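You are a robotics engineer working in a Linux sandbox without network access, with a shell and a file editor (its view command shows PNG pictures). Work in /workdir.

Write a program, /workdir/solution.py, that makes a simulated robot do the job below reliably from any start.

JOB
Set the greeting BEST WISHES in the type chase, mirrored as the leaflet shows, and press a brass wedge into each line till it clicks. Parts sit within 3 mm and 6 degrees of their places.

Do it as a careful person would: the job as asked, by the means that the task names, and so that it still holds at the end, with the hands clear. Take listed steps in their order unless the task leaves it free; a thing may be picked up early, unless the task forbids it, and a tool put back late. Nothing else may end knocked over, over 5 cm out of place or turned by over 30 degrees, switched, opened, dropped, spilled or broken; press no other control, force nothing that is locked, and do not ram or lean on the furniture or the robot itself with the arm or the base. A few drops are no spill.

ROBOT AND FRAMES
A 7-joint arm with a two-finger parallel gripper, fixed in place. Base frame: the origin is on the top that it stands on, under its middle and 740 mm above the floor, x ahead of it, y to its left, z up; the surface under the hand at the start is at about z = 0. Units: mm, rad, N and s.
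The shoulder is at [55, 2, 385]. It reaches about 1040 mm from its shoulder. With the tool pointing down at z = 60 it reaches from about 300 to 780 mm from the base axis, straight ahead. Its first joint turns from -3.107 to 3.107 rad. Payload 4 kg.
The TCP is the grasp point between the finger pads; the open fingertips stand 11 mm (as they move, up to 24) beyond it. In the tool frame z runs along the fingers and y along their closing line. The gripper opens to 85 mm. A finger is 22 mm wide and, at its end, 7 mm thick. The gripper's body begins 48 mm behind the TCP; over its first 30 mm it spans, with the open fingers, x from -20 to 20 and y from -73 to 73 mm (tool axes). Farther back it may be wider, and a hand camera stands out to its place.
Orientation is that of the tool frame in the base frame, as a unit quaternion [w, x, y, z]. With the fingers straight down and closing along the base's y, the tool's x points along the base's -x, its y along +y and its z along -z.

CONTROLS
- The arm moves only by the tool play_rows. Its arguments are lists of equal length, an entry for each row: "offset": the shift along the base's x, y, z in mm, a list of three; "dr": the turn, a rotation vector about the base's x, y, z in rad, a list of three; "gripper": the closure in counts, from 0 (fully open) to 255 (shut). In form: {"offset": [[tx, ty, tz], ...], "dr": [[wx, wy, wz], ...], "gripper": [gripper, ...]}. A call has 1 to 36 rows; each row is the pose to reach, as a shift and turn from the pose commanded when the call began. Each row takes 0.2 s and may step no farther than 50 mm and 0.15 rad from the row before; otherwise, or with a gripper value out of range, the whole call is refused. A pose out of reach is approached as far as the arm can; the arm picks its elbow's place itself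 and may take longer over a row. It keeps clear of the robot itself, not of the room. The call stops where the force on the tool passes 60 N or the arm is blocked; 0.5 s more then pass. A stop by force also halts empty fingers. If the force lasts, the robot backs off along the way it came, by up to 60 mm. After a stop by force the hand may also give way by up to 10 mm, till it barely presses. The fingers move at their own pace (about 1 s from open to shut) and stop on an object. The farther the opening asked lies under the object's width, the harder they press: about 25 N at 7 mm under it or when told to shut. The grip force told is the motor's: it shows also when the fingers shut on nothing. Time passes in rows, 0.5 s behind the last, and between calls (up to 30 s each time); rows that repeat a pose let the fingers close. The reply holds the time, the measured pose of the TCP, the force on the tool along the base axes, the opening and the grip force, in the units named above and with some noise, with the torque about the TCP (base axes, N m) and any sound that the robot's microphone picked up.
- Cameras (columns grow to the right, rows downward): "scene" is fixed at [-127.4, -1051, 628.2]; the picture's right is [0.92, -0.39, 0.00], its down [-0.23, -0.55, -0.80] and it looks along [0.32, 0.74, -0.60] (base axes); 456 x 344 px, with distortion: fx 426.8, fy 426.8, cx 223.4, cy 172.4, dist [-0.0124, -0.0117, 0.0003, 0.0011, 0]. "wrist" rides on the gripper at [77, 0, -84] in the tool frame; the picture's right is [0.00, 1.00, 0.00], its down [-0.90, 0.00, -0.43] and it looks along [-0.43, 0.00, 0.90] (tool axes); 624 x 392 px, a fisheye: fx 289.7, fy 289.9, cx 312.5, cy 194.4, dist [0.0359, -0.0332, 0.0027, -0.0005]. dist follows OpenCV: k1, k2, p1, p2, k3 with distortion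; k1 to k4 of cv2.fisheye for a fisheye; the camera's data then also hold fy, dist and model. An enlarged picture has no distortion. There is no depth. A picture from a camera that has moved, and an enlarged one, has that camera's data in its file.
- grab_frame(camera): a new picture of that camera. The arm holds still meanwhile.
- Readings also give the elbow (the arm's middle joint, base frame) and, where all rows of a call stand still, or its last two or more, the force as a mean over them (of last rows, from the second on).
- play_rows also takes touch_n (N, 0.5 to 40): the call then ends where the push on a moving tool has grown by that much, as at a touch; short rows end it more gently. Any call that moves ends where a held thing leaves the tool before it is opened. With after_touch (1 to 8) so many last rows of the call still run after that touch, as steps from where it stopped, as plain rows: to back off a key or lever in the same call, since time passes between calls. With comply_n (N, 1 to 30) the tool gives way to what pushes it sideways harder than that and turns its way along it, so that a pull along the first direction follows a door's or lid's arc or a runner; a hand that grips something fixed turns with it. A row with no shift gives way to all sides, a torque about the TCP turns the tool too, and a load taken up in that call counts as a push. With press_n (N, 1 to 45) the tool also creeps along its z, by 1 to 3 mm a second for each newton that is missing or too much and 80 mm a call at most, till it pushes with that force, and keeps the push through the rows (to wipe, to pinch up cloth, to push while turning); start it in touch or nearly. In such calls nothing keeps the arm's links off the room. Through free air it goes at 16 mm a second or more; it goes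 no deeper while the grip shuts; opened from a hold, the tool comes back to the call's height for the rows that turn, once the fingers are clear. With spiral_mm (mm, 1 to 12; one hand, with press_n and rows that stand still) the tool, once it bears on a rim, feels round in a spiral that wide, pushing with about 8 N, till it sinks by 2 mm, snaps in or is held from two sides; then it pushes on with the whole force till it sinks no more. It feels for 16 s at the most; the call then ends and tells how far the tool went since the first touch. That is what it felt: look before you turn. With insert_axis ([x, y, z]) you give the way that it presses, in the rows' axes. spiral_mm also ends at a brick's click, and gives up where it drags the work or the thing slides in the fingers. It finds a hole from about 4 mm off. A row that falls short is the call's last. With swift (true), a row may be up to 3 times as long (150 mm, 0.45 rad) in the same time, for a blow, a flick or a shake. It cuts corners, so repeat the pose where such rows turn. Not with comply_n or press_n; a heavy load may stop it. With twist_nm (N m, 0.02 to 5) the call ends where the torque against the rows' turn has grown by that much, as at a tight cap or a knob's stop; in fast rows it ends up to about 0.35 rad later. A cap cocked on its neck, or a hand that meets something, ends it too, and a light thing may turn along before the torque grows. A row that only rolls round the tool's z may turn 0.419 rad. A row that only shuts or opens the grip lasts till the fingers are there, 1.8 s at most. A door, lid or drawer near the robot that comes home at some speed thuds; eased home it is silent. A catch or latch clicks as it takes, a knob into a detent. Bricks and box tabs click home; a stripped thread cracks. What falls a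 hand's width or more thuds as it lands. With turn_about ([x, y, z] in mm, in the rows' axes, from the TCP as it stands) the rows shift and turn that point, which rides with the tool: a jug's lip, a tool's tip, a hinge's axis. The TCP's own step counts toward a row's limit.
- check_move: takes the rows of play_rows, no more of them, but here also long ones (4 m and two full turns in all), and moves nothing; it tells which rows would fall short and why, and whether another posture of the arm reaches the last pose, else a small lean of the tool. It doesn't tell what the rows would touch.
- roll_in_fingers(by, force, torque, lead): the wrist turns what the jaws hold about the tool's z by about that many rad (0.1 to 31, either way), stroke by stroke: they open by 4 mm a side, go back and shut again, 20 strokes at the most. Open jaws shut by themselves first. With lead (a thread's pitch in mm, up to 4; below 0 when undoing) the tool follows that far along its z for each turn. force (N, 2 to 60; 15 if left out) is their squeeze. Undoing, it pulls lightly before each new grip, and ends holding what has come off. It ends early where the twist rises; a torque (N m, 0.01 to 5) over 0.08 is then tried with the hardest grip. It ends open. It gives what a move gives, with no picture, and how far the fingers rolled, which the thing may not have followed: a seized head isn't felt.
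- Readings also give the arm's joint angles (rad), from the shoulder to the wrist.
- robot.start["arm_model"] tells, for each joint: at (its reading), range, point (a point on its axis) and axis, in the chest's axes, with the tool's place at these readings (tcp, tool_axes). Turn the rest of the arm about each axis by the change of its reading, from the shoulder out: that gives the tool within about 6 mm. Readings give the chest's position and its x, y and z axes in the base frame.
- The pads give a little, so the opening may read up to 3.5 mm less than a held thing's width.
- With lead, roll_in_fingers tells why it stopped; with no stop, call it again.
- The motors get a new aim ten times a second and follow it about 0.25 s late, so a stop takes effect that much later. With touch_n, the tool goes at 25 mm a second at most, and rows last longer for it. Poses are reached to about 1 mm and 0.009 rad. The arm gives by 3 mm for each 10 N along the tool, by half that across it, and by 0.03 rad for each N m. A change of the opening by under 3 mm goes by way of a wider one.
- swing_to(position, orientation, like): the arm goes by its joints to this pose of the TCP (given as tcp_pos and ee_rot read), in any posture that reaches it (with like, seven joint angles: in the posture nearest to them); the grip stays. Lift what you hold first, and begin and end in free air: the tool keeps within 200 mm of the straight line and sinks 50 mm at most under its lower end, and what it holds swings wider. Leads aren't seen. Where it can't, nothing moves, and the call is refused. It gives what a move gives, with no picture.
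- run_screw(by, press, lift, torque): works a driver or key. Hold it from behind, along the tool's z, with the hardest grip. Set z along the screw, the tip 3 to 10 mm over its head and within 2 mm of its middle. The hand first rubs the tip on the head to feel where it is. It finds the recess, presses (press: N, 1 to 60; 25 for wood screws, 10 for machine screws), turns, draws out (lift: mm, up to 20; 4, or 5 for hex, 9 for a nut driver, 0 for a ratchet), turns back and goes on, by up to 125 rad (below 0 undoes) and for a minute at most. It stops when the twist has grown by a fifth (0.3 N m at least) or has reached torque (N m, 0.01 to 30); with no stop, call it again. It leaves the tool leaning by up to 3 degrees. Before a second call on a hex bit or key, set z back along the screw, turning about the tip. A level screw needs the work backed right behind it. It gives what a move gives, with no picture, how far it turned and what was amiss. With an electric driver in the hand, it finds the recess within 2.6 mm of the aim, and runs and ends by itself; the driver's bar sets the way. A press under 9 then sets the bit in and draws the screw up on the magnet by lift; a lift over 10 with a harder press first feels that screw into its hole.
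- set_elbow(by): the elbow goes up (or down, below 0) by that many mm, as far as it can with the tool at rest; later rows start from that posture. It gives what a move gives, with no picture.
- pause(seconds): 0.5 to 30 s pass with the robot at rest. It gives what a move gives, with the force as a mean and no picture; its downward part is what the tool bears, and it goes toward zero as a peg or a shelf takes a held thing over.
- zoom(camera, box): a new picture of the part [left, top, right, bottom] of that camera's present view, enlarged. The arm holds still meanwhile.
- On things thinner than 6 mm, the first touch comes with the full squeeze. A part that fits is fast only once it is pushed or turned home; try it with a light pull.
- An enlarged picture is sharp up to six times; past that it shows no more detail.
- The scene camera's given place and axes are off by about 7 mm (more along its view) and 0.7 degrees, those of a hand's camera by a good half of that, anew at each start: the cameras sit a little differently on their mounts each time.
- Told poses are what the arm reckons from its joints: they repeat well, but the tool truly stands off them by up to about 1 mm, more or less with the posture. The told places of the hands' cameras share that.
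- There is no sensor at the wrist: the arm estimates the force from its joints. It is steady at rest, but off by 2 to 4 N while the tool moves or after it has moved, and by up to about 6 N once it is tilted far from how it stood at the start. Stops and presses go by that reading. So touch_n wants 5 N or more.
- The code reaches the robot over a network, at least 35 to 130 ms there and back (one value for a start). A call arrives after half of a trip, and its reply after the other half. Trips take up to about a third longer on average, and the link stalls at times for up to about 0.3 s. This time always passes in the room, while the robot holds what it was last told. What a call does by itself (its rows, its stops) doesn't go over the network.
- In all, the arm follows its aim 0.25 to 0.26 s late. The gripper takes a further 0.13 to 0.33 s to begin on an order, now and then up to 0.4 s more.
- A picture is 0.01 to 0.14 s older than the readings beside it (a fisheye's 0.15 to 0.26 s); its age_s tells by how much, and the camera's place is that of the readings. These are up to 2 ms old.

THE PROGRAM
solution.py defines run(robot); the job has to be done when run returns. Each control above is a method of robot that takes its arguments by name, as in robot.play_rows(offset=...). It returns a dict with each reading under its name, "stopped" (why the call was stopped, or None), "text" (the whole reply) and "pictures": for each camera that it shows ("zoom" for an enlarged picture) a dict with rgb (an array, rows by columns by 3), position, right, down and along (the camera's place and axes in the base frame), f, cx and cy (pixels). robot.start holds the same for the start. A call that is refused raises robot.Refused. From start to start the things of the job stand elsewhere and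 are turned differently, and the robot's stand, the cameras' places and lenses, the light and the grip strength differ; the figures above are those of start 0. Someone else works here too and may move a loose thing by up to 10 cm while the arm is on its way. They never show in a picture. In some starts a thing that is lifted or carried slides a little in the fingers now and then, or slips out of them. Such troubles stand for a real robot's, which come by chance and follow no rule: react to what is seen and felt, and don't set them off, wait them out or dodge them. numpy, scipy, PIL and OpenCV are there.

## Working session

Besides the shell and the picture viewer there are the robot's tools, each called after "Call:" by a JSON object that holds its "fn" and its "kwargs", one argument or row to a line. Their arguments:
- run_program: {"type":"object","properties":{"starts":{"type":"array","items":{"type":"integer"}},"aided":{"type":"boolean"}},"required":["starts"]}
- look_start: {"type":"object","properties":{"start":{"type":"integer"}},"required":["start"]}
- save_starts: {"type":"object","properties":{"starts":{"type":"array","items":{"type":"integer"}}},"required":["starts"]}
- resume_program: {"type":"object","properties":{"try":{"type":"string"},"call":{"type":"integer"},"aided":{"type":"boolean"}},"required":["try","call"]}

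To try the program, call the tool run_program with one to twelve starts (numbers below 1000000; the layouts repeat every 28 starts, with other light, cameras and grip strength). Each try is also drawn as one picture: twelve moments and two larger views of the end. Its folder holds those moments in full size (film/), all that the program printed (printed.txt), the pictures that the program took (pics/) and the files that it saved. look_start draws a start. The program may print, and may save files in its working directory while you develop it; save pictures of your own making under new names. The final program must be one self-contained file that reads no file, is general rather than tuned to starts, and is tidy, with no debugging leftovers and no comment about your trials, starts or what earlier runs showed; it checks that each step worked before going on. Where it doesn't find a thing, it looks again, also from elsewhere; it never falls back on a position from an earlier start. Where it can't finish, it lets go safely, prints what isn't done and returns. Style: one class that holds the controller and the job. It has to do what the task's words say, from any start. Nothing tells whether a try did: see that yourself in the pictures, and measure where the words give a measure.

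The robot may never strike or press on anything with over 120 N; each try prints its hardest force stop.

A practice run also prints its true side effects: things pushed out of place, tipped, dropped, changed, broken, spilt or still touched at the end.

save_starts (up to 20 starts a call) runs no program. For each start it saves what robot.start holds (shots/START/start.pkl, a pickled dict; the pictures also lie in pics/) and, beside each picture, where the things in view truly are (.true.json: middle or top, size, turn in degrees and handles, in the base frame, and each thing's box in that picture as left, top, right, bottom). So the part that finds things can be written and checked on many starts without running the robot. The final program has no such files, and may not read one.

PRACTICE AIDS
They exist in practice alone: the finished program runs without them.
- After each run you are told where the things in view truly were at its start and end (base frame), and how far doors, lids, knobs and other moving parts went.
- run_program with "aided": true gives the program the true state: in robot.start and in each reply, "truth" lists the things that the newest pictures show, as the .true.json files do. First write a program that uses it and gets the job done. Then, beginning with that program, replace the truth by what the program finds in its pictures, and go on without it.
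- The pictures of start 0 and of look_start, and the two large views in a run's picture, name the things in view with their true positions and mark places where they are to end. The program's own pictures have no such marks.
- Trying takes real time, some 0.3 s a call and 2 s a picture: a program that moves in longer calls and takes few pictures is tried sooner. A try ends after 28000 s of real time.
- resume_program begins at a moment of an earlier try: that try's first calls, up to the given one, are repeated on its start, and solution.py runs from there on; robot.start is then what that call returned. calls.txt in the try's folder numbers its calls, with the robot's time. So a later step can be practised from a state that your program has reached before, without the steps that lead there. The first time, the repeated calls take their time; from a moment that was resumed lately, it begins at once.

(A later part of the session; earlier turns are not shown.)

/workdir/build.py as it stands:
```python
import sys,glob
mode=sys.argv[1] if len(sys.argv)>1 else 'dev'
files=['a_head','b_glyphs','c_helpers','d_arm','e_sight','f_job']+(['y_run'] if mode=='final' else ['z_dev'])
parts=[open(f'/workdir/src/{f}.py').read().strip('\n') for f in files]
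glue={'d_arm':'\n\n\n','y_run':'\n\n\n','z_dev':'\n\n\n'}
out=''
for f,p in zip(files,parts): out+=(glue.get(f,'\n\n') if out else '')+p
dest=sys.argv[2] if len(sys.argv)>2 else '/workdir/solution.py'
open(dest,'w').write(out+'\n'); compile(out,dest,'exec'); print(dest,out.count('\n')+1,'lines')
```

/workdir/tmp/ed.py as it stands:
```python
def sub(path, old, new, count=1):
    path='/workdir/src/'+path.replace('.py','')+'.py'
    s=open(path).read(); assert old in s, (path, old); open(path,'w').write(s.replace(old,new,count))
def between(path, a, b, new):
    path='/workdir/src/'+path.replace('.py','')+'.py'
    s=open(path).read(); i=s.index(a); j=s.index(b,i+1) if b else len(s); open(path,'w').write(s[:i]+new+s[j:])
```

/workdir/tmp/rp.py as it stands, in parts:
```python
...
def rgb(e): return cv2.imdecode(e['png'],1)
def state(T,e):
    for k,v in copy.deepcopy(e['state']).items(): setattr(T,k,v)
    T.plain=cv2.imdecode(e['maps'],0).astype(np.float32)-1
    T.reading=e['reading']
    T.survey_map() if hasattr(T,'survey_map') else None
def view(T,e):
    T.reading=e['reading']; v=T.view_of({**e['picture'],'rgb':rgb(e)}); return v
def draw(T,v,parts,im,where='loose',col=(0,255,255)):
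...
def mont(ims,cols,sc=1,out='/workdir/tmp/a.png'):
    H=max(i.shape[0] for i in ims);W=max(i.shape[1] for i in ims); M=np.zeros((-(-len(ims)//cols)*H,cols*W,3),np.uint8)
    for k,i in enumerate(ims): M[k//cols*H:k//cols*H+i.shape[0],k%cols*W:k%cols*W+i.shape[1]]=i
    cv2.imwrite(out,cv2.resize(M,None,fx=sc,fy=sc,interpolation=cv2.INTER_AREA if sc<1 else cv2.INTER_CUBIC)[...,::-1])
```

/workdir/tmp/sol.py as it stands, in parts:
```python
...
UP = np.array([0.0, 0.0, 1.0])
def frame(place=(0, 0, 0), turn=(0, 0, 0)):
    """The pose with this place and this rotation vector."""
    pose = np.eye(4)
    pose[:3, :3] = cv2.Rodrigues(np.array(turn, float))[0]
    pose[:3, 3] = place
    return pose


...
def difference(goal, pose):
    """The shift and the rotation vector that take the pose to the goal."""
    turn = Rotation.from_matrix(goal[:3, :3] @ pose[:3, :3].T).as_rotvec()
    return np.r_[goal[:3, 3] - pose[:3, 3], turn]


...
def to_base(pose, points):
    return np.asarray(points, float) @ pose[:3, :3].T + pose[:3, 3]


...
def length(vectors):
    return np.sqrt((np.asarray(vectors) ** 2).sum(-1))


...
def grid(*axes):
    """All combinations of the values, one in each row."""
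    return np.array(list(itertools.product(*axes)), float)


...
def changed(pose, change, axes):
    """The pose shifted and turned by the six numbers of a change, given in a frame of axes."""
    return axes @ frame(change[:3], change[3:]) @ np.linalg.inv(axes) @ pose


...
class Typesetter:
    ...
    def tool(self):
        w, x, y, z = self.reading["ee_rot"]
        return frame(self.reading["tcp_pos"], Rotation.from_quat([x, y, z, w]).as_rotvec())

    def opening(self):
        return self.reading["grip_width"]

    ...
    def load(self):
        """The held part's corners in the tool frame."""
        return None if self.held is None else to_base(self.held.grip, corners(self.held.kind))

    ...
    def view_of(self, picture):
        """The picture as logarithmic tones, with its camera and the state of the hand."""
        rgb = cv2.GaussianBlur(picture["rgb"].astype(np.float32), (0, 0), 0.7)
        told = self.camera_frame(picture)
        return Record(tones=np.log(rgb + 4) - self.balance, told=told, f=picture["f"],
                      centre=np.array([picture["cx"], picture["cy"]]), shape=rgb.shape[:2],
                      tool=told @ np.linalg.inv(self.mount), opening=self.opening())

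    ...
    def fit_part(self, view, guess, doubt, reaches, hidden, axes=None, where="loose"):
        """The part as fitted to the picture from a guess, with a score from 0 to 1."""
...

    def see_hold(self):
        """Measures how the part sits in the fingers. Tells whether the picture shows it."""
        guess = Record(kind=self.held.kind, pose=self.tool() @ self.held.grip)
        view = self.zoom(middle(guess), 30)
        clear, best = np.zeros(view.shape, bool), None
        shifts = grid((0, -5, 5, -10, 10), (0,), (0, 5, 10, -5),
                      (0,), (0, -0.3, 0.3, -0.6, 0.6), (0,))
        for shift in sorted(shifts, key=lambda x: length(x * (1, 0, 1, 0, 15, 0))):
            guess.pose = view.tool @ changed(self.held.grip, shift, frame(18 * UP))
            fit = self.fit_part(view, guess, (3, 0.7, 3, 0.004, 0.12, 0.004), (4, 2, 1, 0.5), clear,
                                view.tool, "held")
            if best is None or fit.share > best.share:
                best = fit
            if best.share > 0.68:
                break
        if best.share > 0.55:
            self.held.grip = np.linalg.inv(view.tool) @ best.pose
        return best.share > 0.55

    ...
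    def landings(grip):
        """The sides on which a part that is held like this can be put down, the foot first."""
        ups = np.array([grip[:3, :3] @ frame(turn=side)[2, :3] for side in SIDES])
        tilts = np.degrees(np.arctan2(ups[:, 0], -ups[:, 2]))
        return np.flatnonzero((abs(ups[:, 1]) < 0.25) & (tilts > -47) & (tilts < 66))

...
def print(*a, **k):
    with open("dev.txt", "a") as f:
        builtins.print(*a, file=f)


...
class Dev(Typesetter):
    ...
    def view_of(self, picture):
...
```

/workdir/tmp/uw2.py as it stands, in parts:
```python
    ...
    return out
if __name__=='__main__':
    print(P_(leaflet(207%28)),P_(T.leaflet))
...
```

View /workdir/tmp/a.png

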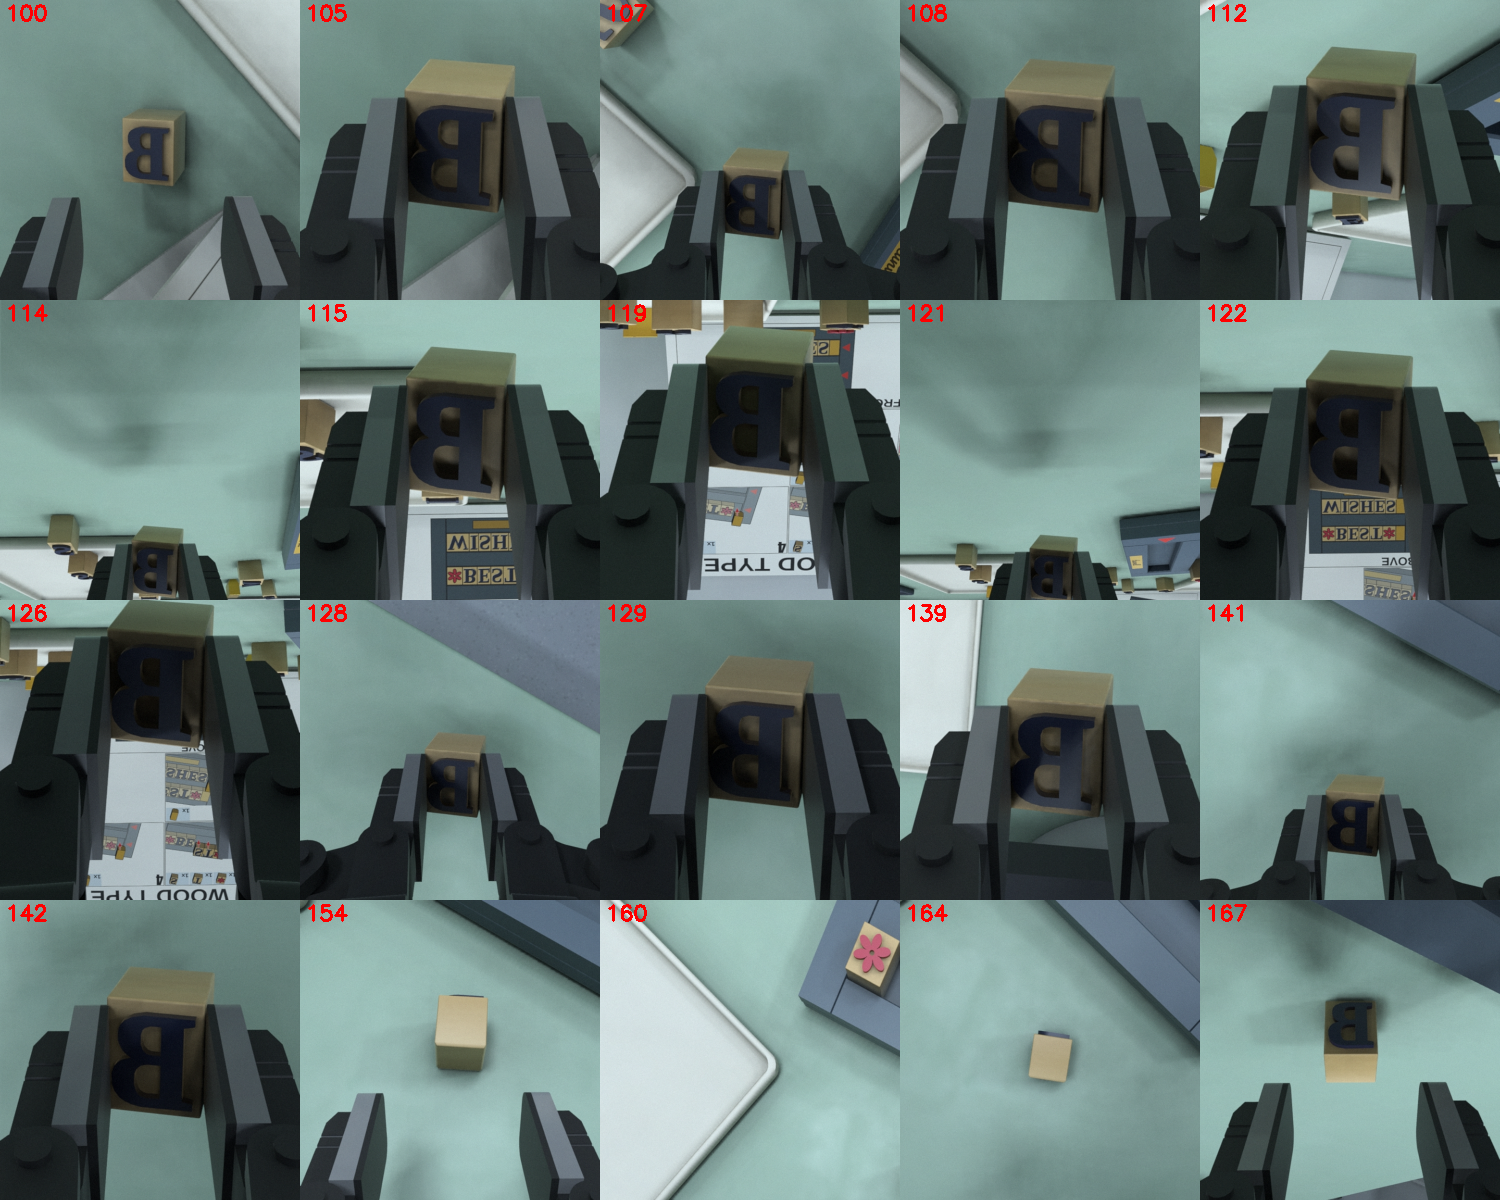

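```bash
cd /workdir && grep -h -E "  hold" runs/03[2359]*/dev.txt runs/023*/dev.txt | awk '{print $NF, $4}' | sort | uniq -c | sort -k2 -n | tr '\n' ';'; echo; grep -h askew runs/0[23]*/dev.txt | head -20; cat runs/034_start203/pics/122_zoom.json; cat > solution.py <<'F'
import pickle
def run(robot):
    s = {k: v for k, v in robot.start.items() if k not in ("truth",)}
    print(s["text"])
    pickle.dump(s, open("state.pkl", "wb"))
F
```

```text
      2 13.9 True;      3 16.0 True;      1 18.7 True;      2 19.6 True;      1 20.4 True;      2 20.5 True;      1 22.6 True;     13 23.9 True;     20 24.0 True;     11 24.1 True;      1 24.2 True;      2 24.4 True;      1 24.5 True;      1 25.2 False;      1 25.7 False;      2 31.3 False;
[741s #45]   askew: opening 31.1 -> 31.1
[161s #17]   askew: opening 30.8 -> 30.8
[599s #147]   askew: opening 28.4 -> 16.4
[563s #135]   askew: opening 31.3 -> 31.3
[611s #142]   askew: opening 25.7 -> 25.7
[98s #68]   askew: opening 19.6 -> 19.6
[601s #18]   askew: opening 30.8 -> 16.0
{"position": [384.9, -726.2, 173.9], "right": [-0.7033, 0.6563, -0.273], "down": [0.6062, 0.7543, 0.2518], "along": [0.3712, 0.0116, -0.9285], "f": 1361.3, "cx": 311.8, "cy": 70.4, "age_s": 0.232}
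```

Call:
{"fn": "resume_program", "kwargs": {
  "try": "034_start203",
  "call": 104
}}

```text
start 203: the program ran to its end; ended at 99 s after 0 calls; force stops 0; side effects: gt sort01 is still touched; picture: runs/040_start203/film.png
truly, at the start (base frame, mm): type chase middle [100.0, -446.0, 10.0], turned 18.0 degrees; flower block middle [374.0, -194.0, 16.0], turned -63.0 degrees; letter b block middle [450.0, -707.0, 12.0], turned 137.0 degrees; letter e block middle [319.0, -379.0, 12.0], turned -32.0 degrees; letter s block middle [118.0, -663.0, 12.0], turned 89.0 degrees; letter t block middle [298.0, -119.0, 12.0], turned 1.0 degrees; flower block middle [355.0, -535.0, 12.0], turned 24.0 degrees; letter w block middle [240.0, -492.0, 12.0], turned -167.0 degrees; letter i block middle [299.0, -603.0, 16.0], turned 1.0 degrees; letter s block middle [180.0, -661.0, 16.0], turned -70.0 degrees; letter h block middle [398.0, -71.0, 12.0], turned 72.0 degrees; letter e block middle [281.0, -543.0, 12.0], turned -48.0 degrees; letter s block middle [331.0, -439.0, 12.0], turned -63.0 degrees; brass wedge middle [325.0, -490.0, 11.0], turned -86.0 degrees; brass wedge middle [366.0, -677.0, 15.0], turned 170.0 degrees
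truly, at the end (base frame, mm): type chase middle [100.0, -446.0, 10.0], turned 18.0 degrees; flower block middle [144.0, -408.0, 22.0], turned -162.0 degrees; letter b block middle [448.0, -706.0, 54.0], turned 136.0 degrees; letter e block middle [319.0, -379.0, 12.0], turned -32.0 degrees; letter s block middle [118.0, -663.0, 12.0], turned 89.0 degrees; letter t block middle [298.0, -119.0, 12.0], turned 1.0 degrees; flower block middle [355.0, -535.0, 12.0], turned 24.0 degrees; letter w block middle [240.0, -492.0, 12.0], turned -167.0 degrees; letter i block middle [299.0, -603.0, 16.0], turned 1.0 degrees; letter s block middle [180.0, -661.0, 16.0], turned -70.0 degrees; letter h block middle [398.0, -71.0, 12.0], turned 72.0 degrees; letter e block middle [281.0, -543.0, 12.0], turned -48.0 degrees; letter s block middle [331.0, -439.0, 12.0], turned -63.0 degrees; brass wedge middle [325.0, -490.0, 11.0], turned -86.0 degrees; brass wedge middle [366.0, -677.0, 15.0], turned 170.0 degrees; cream type tray middle [278.0, -680.0, 6.0], turned -90.0 degrees
time: 99.4
tcp_pos: [445.9, -700.2, 81.2]
ee_rot: [-0.027, -0.382, 0.909, -0.161]
ft_force: [-1.2, -1.4, 1.1]
wrist_torque: [0.11, -0.42, 0.17]
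grip_width: 20.4
grasp_force: 28.0
joint angles: [-1.018, 1.333, 0.054, 0.592, 0.061, 0.906, -1.354]
elbow: [269.9, -351.0, 484.0]
joints allow a turn about the tool's z of: [1.92, -4.712]
chest position: [0.1, -0.1, 384.8]
chest axes: [[1.0, 0.0, 0.0], [0.0, 1.0, 0.0], [0.0, 0.0, 1.0]]
```

```bash
cd /workdir && cat > tmp/hs.py <<'F'
from rp import *
import sol
def trial(T,v,grip,kind,turn):
    guess=Record(kind=kind,pose=None); clear=np.zeros(v.shape,bool); best=None
    shifts = grid((0, -5, 5, -10, 10), (0,), (0, 5, 10, -5),(0,), (0, -0.3, 0.3, -0.6, 0.6), (0,))
    for n,shift in enumerate(sorted(shifts, key=lambda x: length(x * (1, 0, 1, 0, 15, 0)))):
        guess.pose = v.tool @ changed(grip, shift, frame(18 * UP))
        fit = T.fit_part(v, guess, (3, 0.7, 3, turn, 0.12, turn), (4, 2, 1, 0.5), clear, v.tool, "held")
        if best is None or fit.share > best.share: best = fit
        if best.share > 0.68: break
    g=np.linalg.inv(v.tool)@best.pose
    return best,n,difference(g@frame((0,0,12)),grip@frame((0,0,12)))
if __name__=='__main__':
    T,L=load('035_start203'); state(T,L[70])
    s=pickle.load(open('/workdir/runs/040_start203/state.pkl','rb')); T.reading=s
    true=np.linalg.inv(T.tool())@frame((448,-706,42.5),np.radians(136)*UP)
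    x=true[:3,0]; y=np.array([0,np.sign(x[1]),0]); ax=np.cross(x,y); print('skew',R_(np.degrees(ax)))
    mid=to_base(true,(0,0,12)); grip=frame(mid*(1,0,1),ax)@frame(-mid)@true
    calls=[int(l.split()[0]) for l in open('/workdir/runs/034_start203/calls.txt') if 'zoom' in l]
    m=dict(zip(calls,sorted(glob.glob('/workdir/runs/034_start203/pics/*_zoom.png'))))
    ims=[]
    for c in (105,108,112,115,119):
        pic=json.load(open(m[c][:-3]+'json')); pic['rgb']=cv2.imread(m[c])[...,::-1].copy(); v=T.view_of(pic)
        for turn in (0.004,0.05,0.1):
            b,n,d=trial(T,v,grip,'B',turn); print(c,turn,round(b.share,2),n,R_(d[:3]),R_(np.degrees(d[3:])))
            if turn!=0.05: ims.append(cv2.resize(draw(T,v,[b],pic['rgb'],'held'),(312,312)))
    for run in sorted(glob.glob('/workdir/runs/0[23]*')):
        try: T,L=load(run.split('/')[-1])
        except Exception: continue
        for i,e in enumerate(L):
            h=e['state']['held']
            if e['by'][-1]=='see_hold' and e['reading']['grip_width']-h.width>0.15:
                try: state(T,e)
                except Exception: continue
                v=view(T,e); slack=e['reading']['grip_width']-h.width
                for turn in (0.004,min(0.004+0.08*slack,0.4)):
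                    b,n,d=trial(T,v,h.grip,h.kind,turn); print(run[-12:],i,h.kind,round(slack,1),round(turn,3),round(b.share,2),n,R_(d[:3]),R_(np.degrees(d[3:])))
                    if slack>0.5: ims.append(cv2.resize(draw(T,v,[b],rgb(e),'held'),(312,312)))
    mont(ims[:30],6)
F
cd tmp; python3 hs.py
```

```text
skew [15.5, -0.0, 1.8]
105 0.004 0.5 99 [0.5, -0.3, 1.3] [-0.1, 2.0, 0.1]
105 0.05 0.71 0 [1.7, 0.5, -0.5] [-8.1, 0.5, 0.5]
105 0.1 0.74 0 [1.8, 0.8, -0.6] [-10.2, 0.4, -0.1]
108 0.004 0.54 99 [-2.4, -0.1, -1.7] [0.0, 47.9, 0.1]
108 0.05 0.73 0 [1.6, 0.6, -0.3] [-8.6, 0.5, 0.3]
108 0.1 0.77 0 [1.7, 1.0, -0.6] [-10.7, 0.3, -0.2]
112 0.004 0.44 99 [-3.7, -1.0, 4.0] [-0.1, -12.8, 0.1]
112 0.05 0.65 99 [2.0, 1.0, -1.0] [-10.3, -0.5, -0.6]
112 0.1 0.69 18 [2.5, 1.1, -1.9] [-11.8, -0.9, -0.6]
115 0.004 0.45 99 [-3.8, -1.0, 4.3] [-0.1, -12.5, 0.1]
115 0.05 0.64 99 [1.6, 1.0, -0.3] [-9.8, -0.2, -0.2]
115 0.1 0.68 99 [2.0, 1.1, -1.0] [-11.4, -0.5, -0.5]
119 0.004 0.54 99 [0.2, -0.2, 1.8] [-0.1, 0.9, 0.2]
119 0.05 0.69 0 [1.8, 0.9, -0.6] [-8.9, 0.5, 0.3]
119 0.1 0.7 0 [1.9, 1.0, -0.7] [-10.0, 0.5, -0.1]
/032_start67 135 E 7.0 0.004 0.27 99 [-4.1, 1.4, 0.8] [0.1, 20.2, 0.1]
/032_start67 135 E 7.0 0.4 0.27 99 [-2.0, 1.3, -2.7] [7.1, 20.3, -7.4]
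/032_start67 137 E 7.0 0.004 0.39 99 [2.5, 1.4, -11.0] [0.3, 20.3, -0.2]
/032_start67 137 E 7.0 0.4 0.33 99 [5.5, -0.7, 1.0] [-0.5, 5.2, 0.6]
/032_start67 142 E 7.9 0.004 0.35 99 [5.9, 2.0, -3.2] [0.1, -45.4, 0.0]
/032_start67 142 E 7.9 0.4 0.45 99 [4.5, -0.2, -2.3] [14.2, -47.4, -1.2]
/032_start67 144 E 7.4 0.004 0.28 99 [6.4, 1.9, -7.5] [-0.1, 14.2, -0.0]
/032_start67 144 E 7.4 0.4 0.33 99 [6.4, -1.0, -4.2] [18.9, -42.1, -5.6]
/032_start77 86 flower 0.2 0.004 0.78 0 [3.0, -0.6, -1.3] [-0.3, -1.5, 0.3]
/032_start77 86 flower 0.2 0.02 0.8 0 [3.0, -0.5, -1.3] [-0.9, -1.4, 0.6]
/032_start77 88 flower 0.2 0.004 0.74 0 [0.4, 0.1, 0.3] [-0.1, 3.6, 0.1]
/032_start77 88 flower 0.2 0.02 0.74 0 [0.4, 0.1, 0.3] [-0.6, 4.0, 0.1]
035_start203 68 B 0.3 0.004 0.58 99 [-1.2, -0.1, 2.2] [-0.1, 2.4, 0.1]
035_start203 68 B 0.3 0.028 0.77 0 [-0.3, 0.6, 0.9] [-5.4, 1.4, 0.2]
035_start203 70 B 0.3 0.004 0.59 99 [1.1, -0.2, -1.7] [-0.2, -1.2, 0.2]
035_start203 70 B 0.3 0.028 0.75 0 [0.7, 0.6, -1.2] [-5.3, -0.9, 0.3]
```

View /workdir/tmp/a.png

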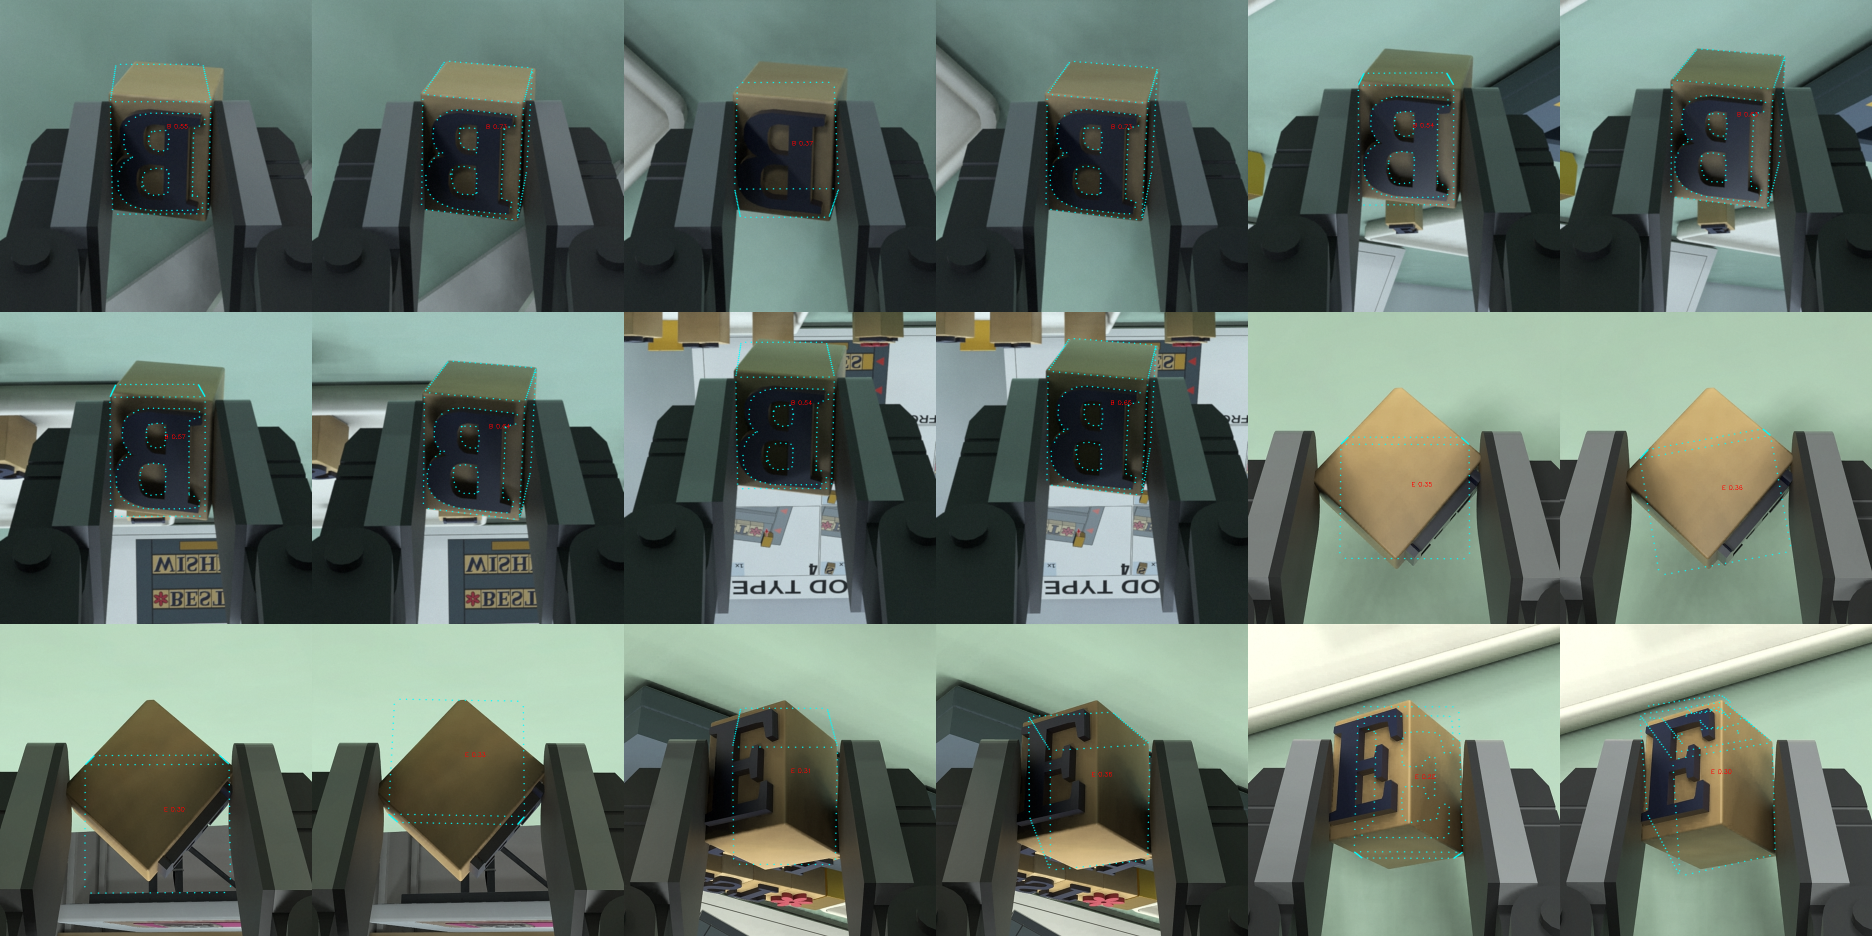

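```bash
cd /workdir && python3 - <<'F'
import sys; sys.path.insert(0,'tmp')
from ed import *
sub('e_sight','''        """Measures how the part sits in the fingers. Tells whether the picture shows it."""
        guess = Record(kind=self.held.kind, pose=self.tool() @ self.held.grip)
''','''        """Measures how the part sits in the fingers. Tells whether the picture shows it.

        It can only sit askew as far as the fingers stand wider than it is.
        """
        askew = 0.004 + 0.08 * np.clip(self.opening() - self.held.width, 0, 2)
        guess = Record(kind=self.held.kind, pose=self.tool() @ self.held.grip)
''')
sub('e_sight','(3, 0.7, 3, 0.004, 0.12, 0.004)','(3, 0.7, 3, askew, 0.12, askew)')
sub('f_job','(abs(ups[:, 1]) < 0.25)','(abs(ups[:, 1]) < 0.5)')
F
python3 build.py dev tmp/sol.py; python3 build.py final; awk 'length>100' solution.py; cp solution.py tmp/final.py; python3 tmp/unused.py; diff tmp/final_034.py solution.py
```

```text
tmp/sol.py 2205 lines
/workdir/solution.py 2023 lines
unused method __init__
long __init__ 56
long identify 32
long carrying_holds 36
long set_part 33
unused fn run
691a692,703
>     def joint_ways(self):
>         """Ways to a plain posture over the open table, on which some of the joints go first."""
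>         start = np.array(self.reading["joint angles"])
>         bearing = heading(to_base(self.leaflet, (0, -330, 0)) - self.shoulder)
>         for first in (np.s_[:], np.s_[:4], np.s_[:1], np.s_[1:4]):
>             for turn, lean, fold in grid((0, -0.5, 0.5, -1, 1), (0.3, -0.1), (1.6, 2.0)):
>                 end = np.array([bearing + turn, lean, 0, fold, 0, np.pi - lean - fold, 0])
>                 stop = start.copy()
>                 stop[first] = end[first]
>                 yield np.vstack([np.linspace(a, b, 3 * int(np.ceil(4 * abs(b - a).max())) + 1)[1:]
>                                  for a, b in ((start, stop), (stop, end))])
> 
695d706
<         bearing = heading(to_base(self.leaflet, (0, -330, 0)) - self.shoulder)
701,709c712,718
<             for shift in (inward, 0):
<                 way = self.straight(moved(self.tool(), rise + shift), 30)
<                 if self.clearance(np.array(way), opening, load=load).min() > least:
<                     self.play(way)
<                     break
<             start = np.array(self.reading["joint angles"])
<             for turn, lean, fold in grid((0, -0.5, 0.5, -1, 1), (0.3, -0.1), (1.6, 2.0)):
<                 end = np.array([bearing + turn, lean, 0, fold, 0, np.pi - lean - fold, 0])
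<                 way = np.linspace(start, end, 3 * int(abs(end - start).max() / 0.25) + 4)
---
>             ways = [self.straight(moved(self.tool(), rise + shift), 30)
>                     for shift in (inward, 0, -60 * self.leaflet[:3, 1])]
>             rooms = [self.clearance(np.array(way), opening, load=load) for way in ways]
>             rooms = [min(room[-1], 50) if room.min() > least else -np.inf for room in rooms]
>             if np.isfinite(max(rooms)):
>                 self.play(ways[np.argmax(rooms)])
>             for way in self.joint_ways():
711,712c720,722
<                 if self.clearance(poses, opening, None, load, elbows).min() > 35:
<                     return self.swing(way[3::3])
---
>                 room = self.clearance(poses, opening, None, load, elbows)
>                 if np.all(room > np.minimum(15 + 4 * np.arange(len(way)), 35)):
>                     return self.swing(way[2::3])
1307c1317,1321
<         """Measures how the part sits in the fingers. Tells whether the picture shows it."""
---
>         """Measures how the part sits in the fingers. Tells whether the picture shows it.
> 
>         It can only sit askew as far as the fingers stand wider than it is.
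>         """
>         askew = 0.004 + 0.08 * np.clip(self.opening() - self.held.width, 0, 2)
1315c1329
<             fit = self.fit_part(view, guess, (3, 0.7, 3, 0.004, 0.12, 0.004), (4, 2, 1, 0.5), clear,
---
>             fit = self.fit_part(view, guess, (3, 0.7, 3, askew, 0.12, askew), (4, 2, 1, 0.5), clear,
1478c1492
<         return np.flatnonzero((abs(ups[:, 1]) < 0.25) & (tilts > -47) & (tilts < 66))
---
>         return np.flatnonzero((abs(ups[:, 1]) < 0.5) & (tilts > -47) & (tilts < 66))
```

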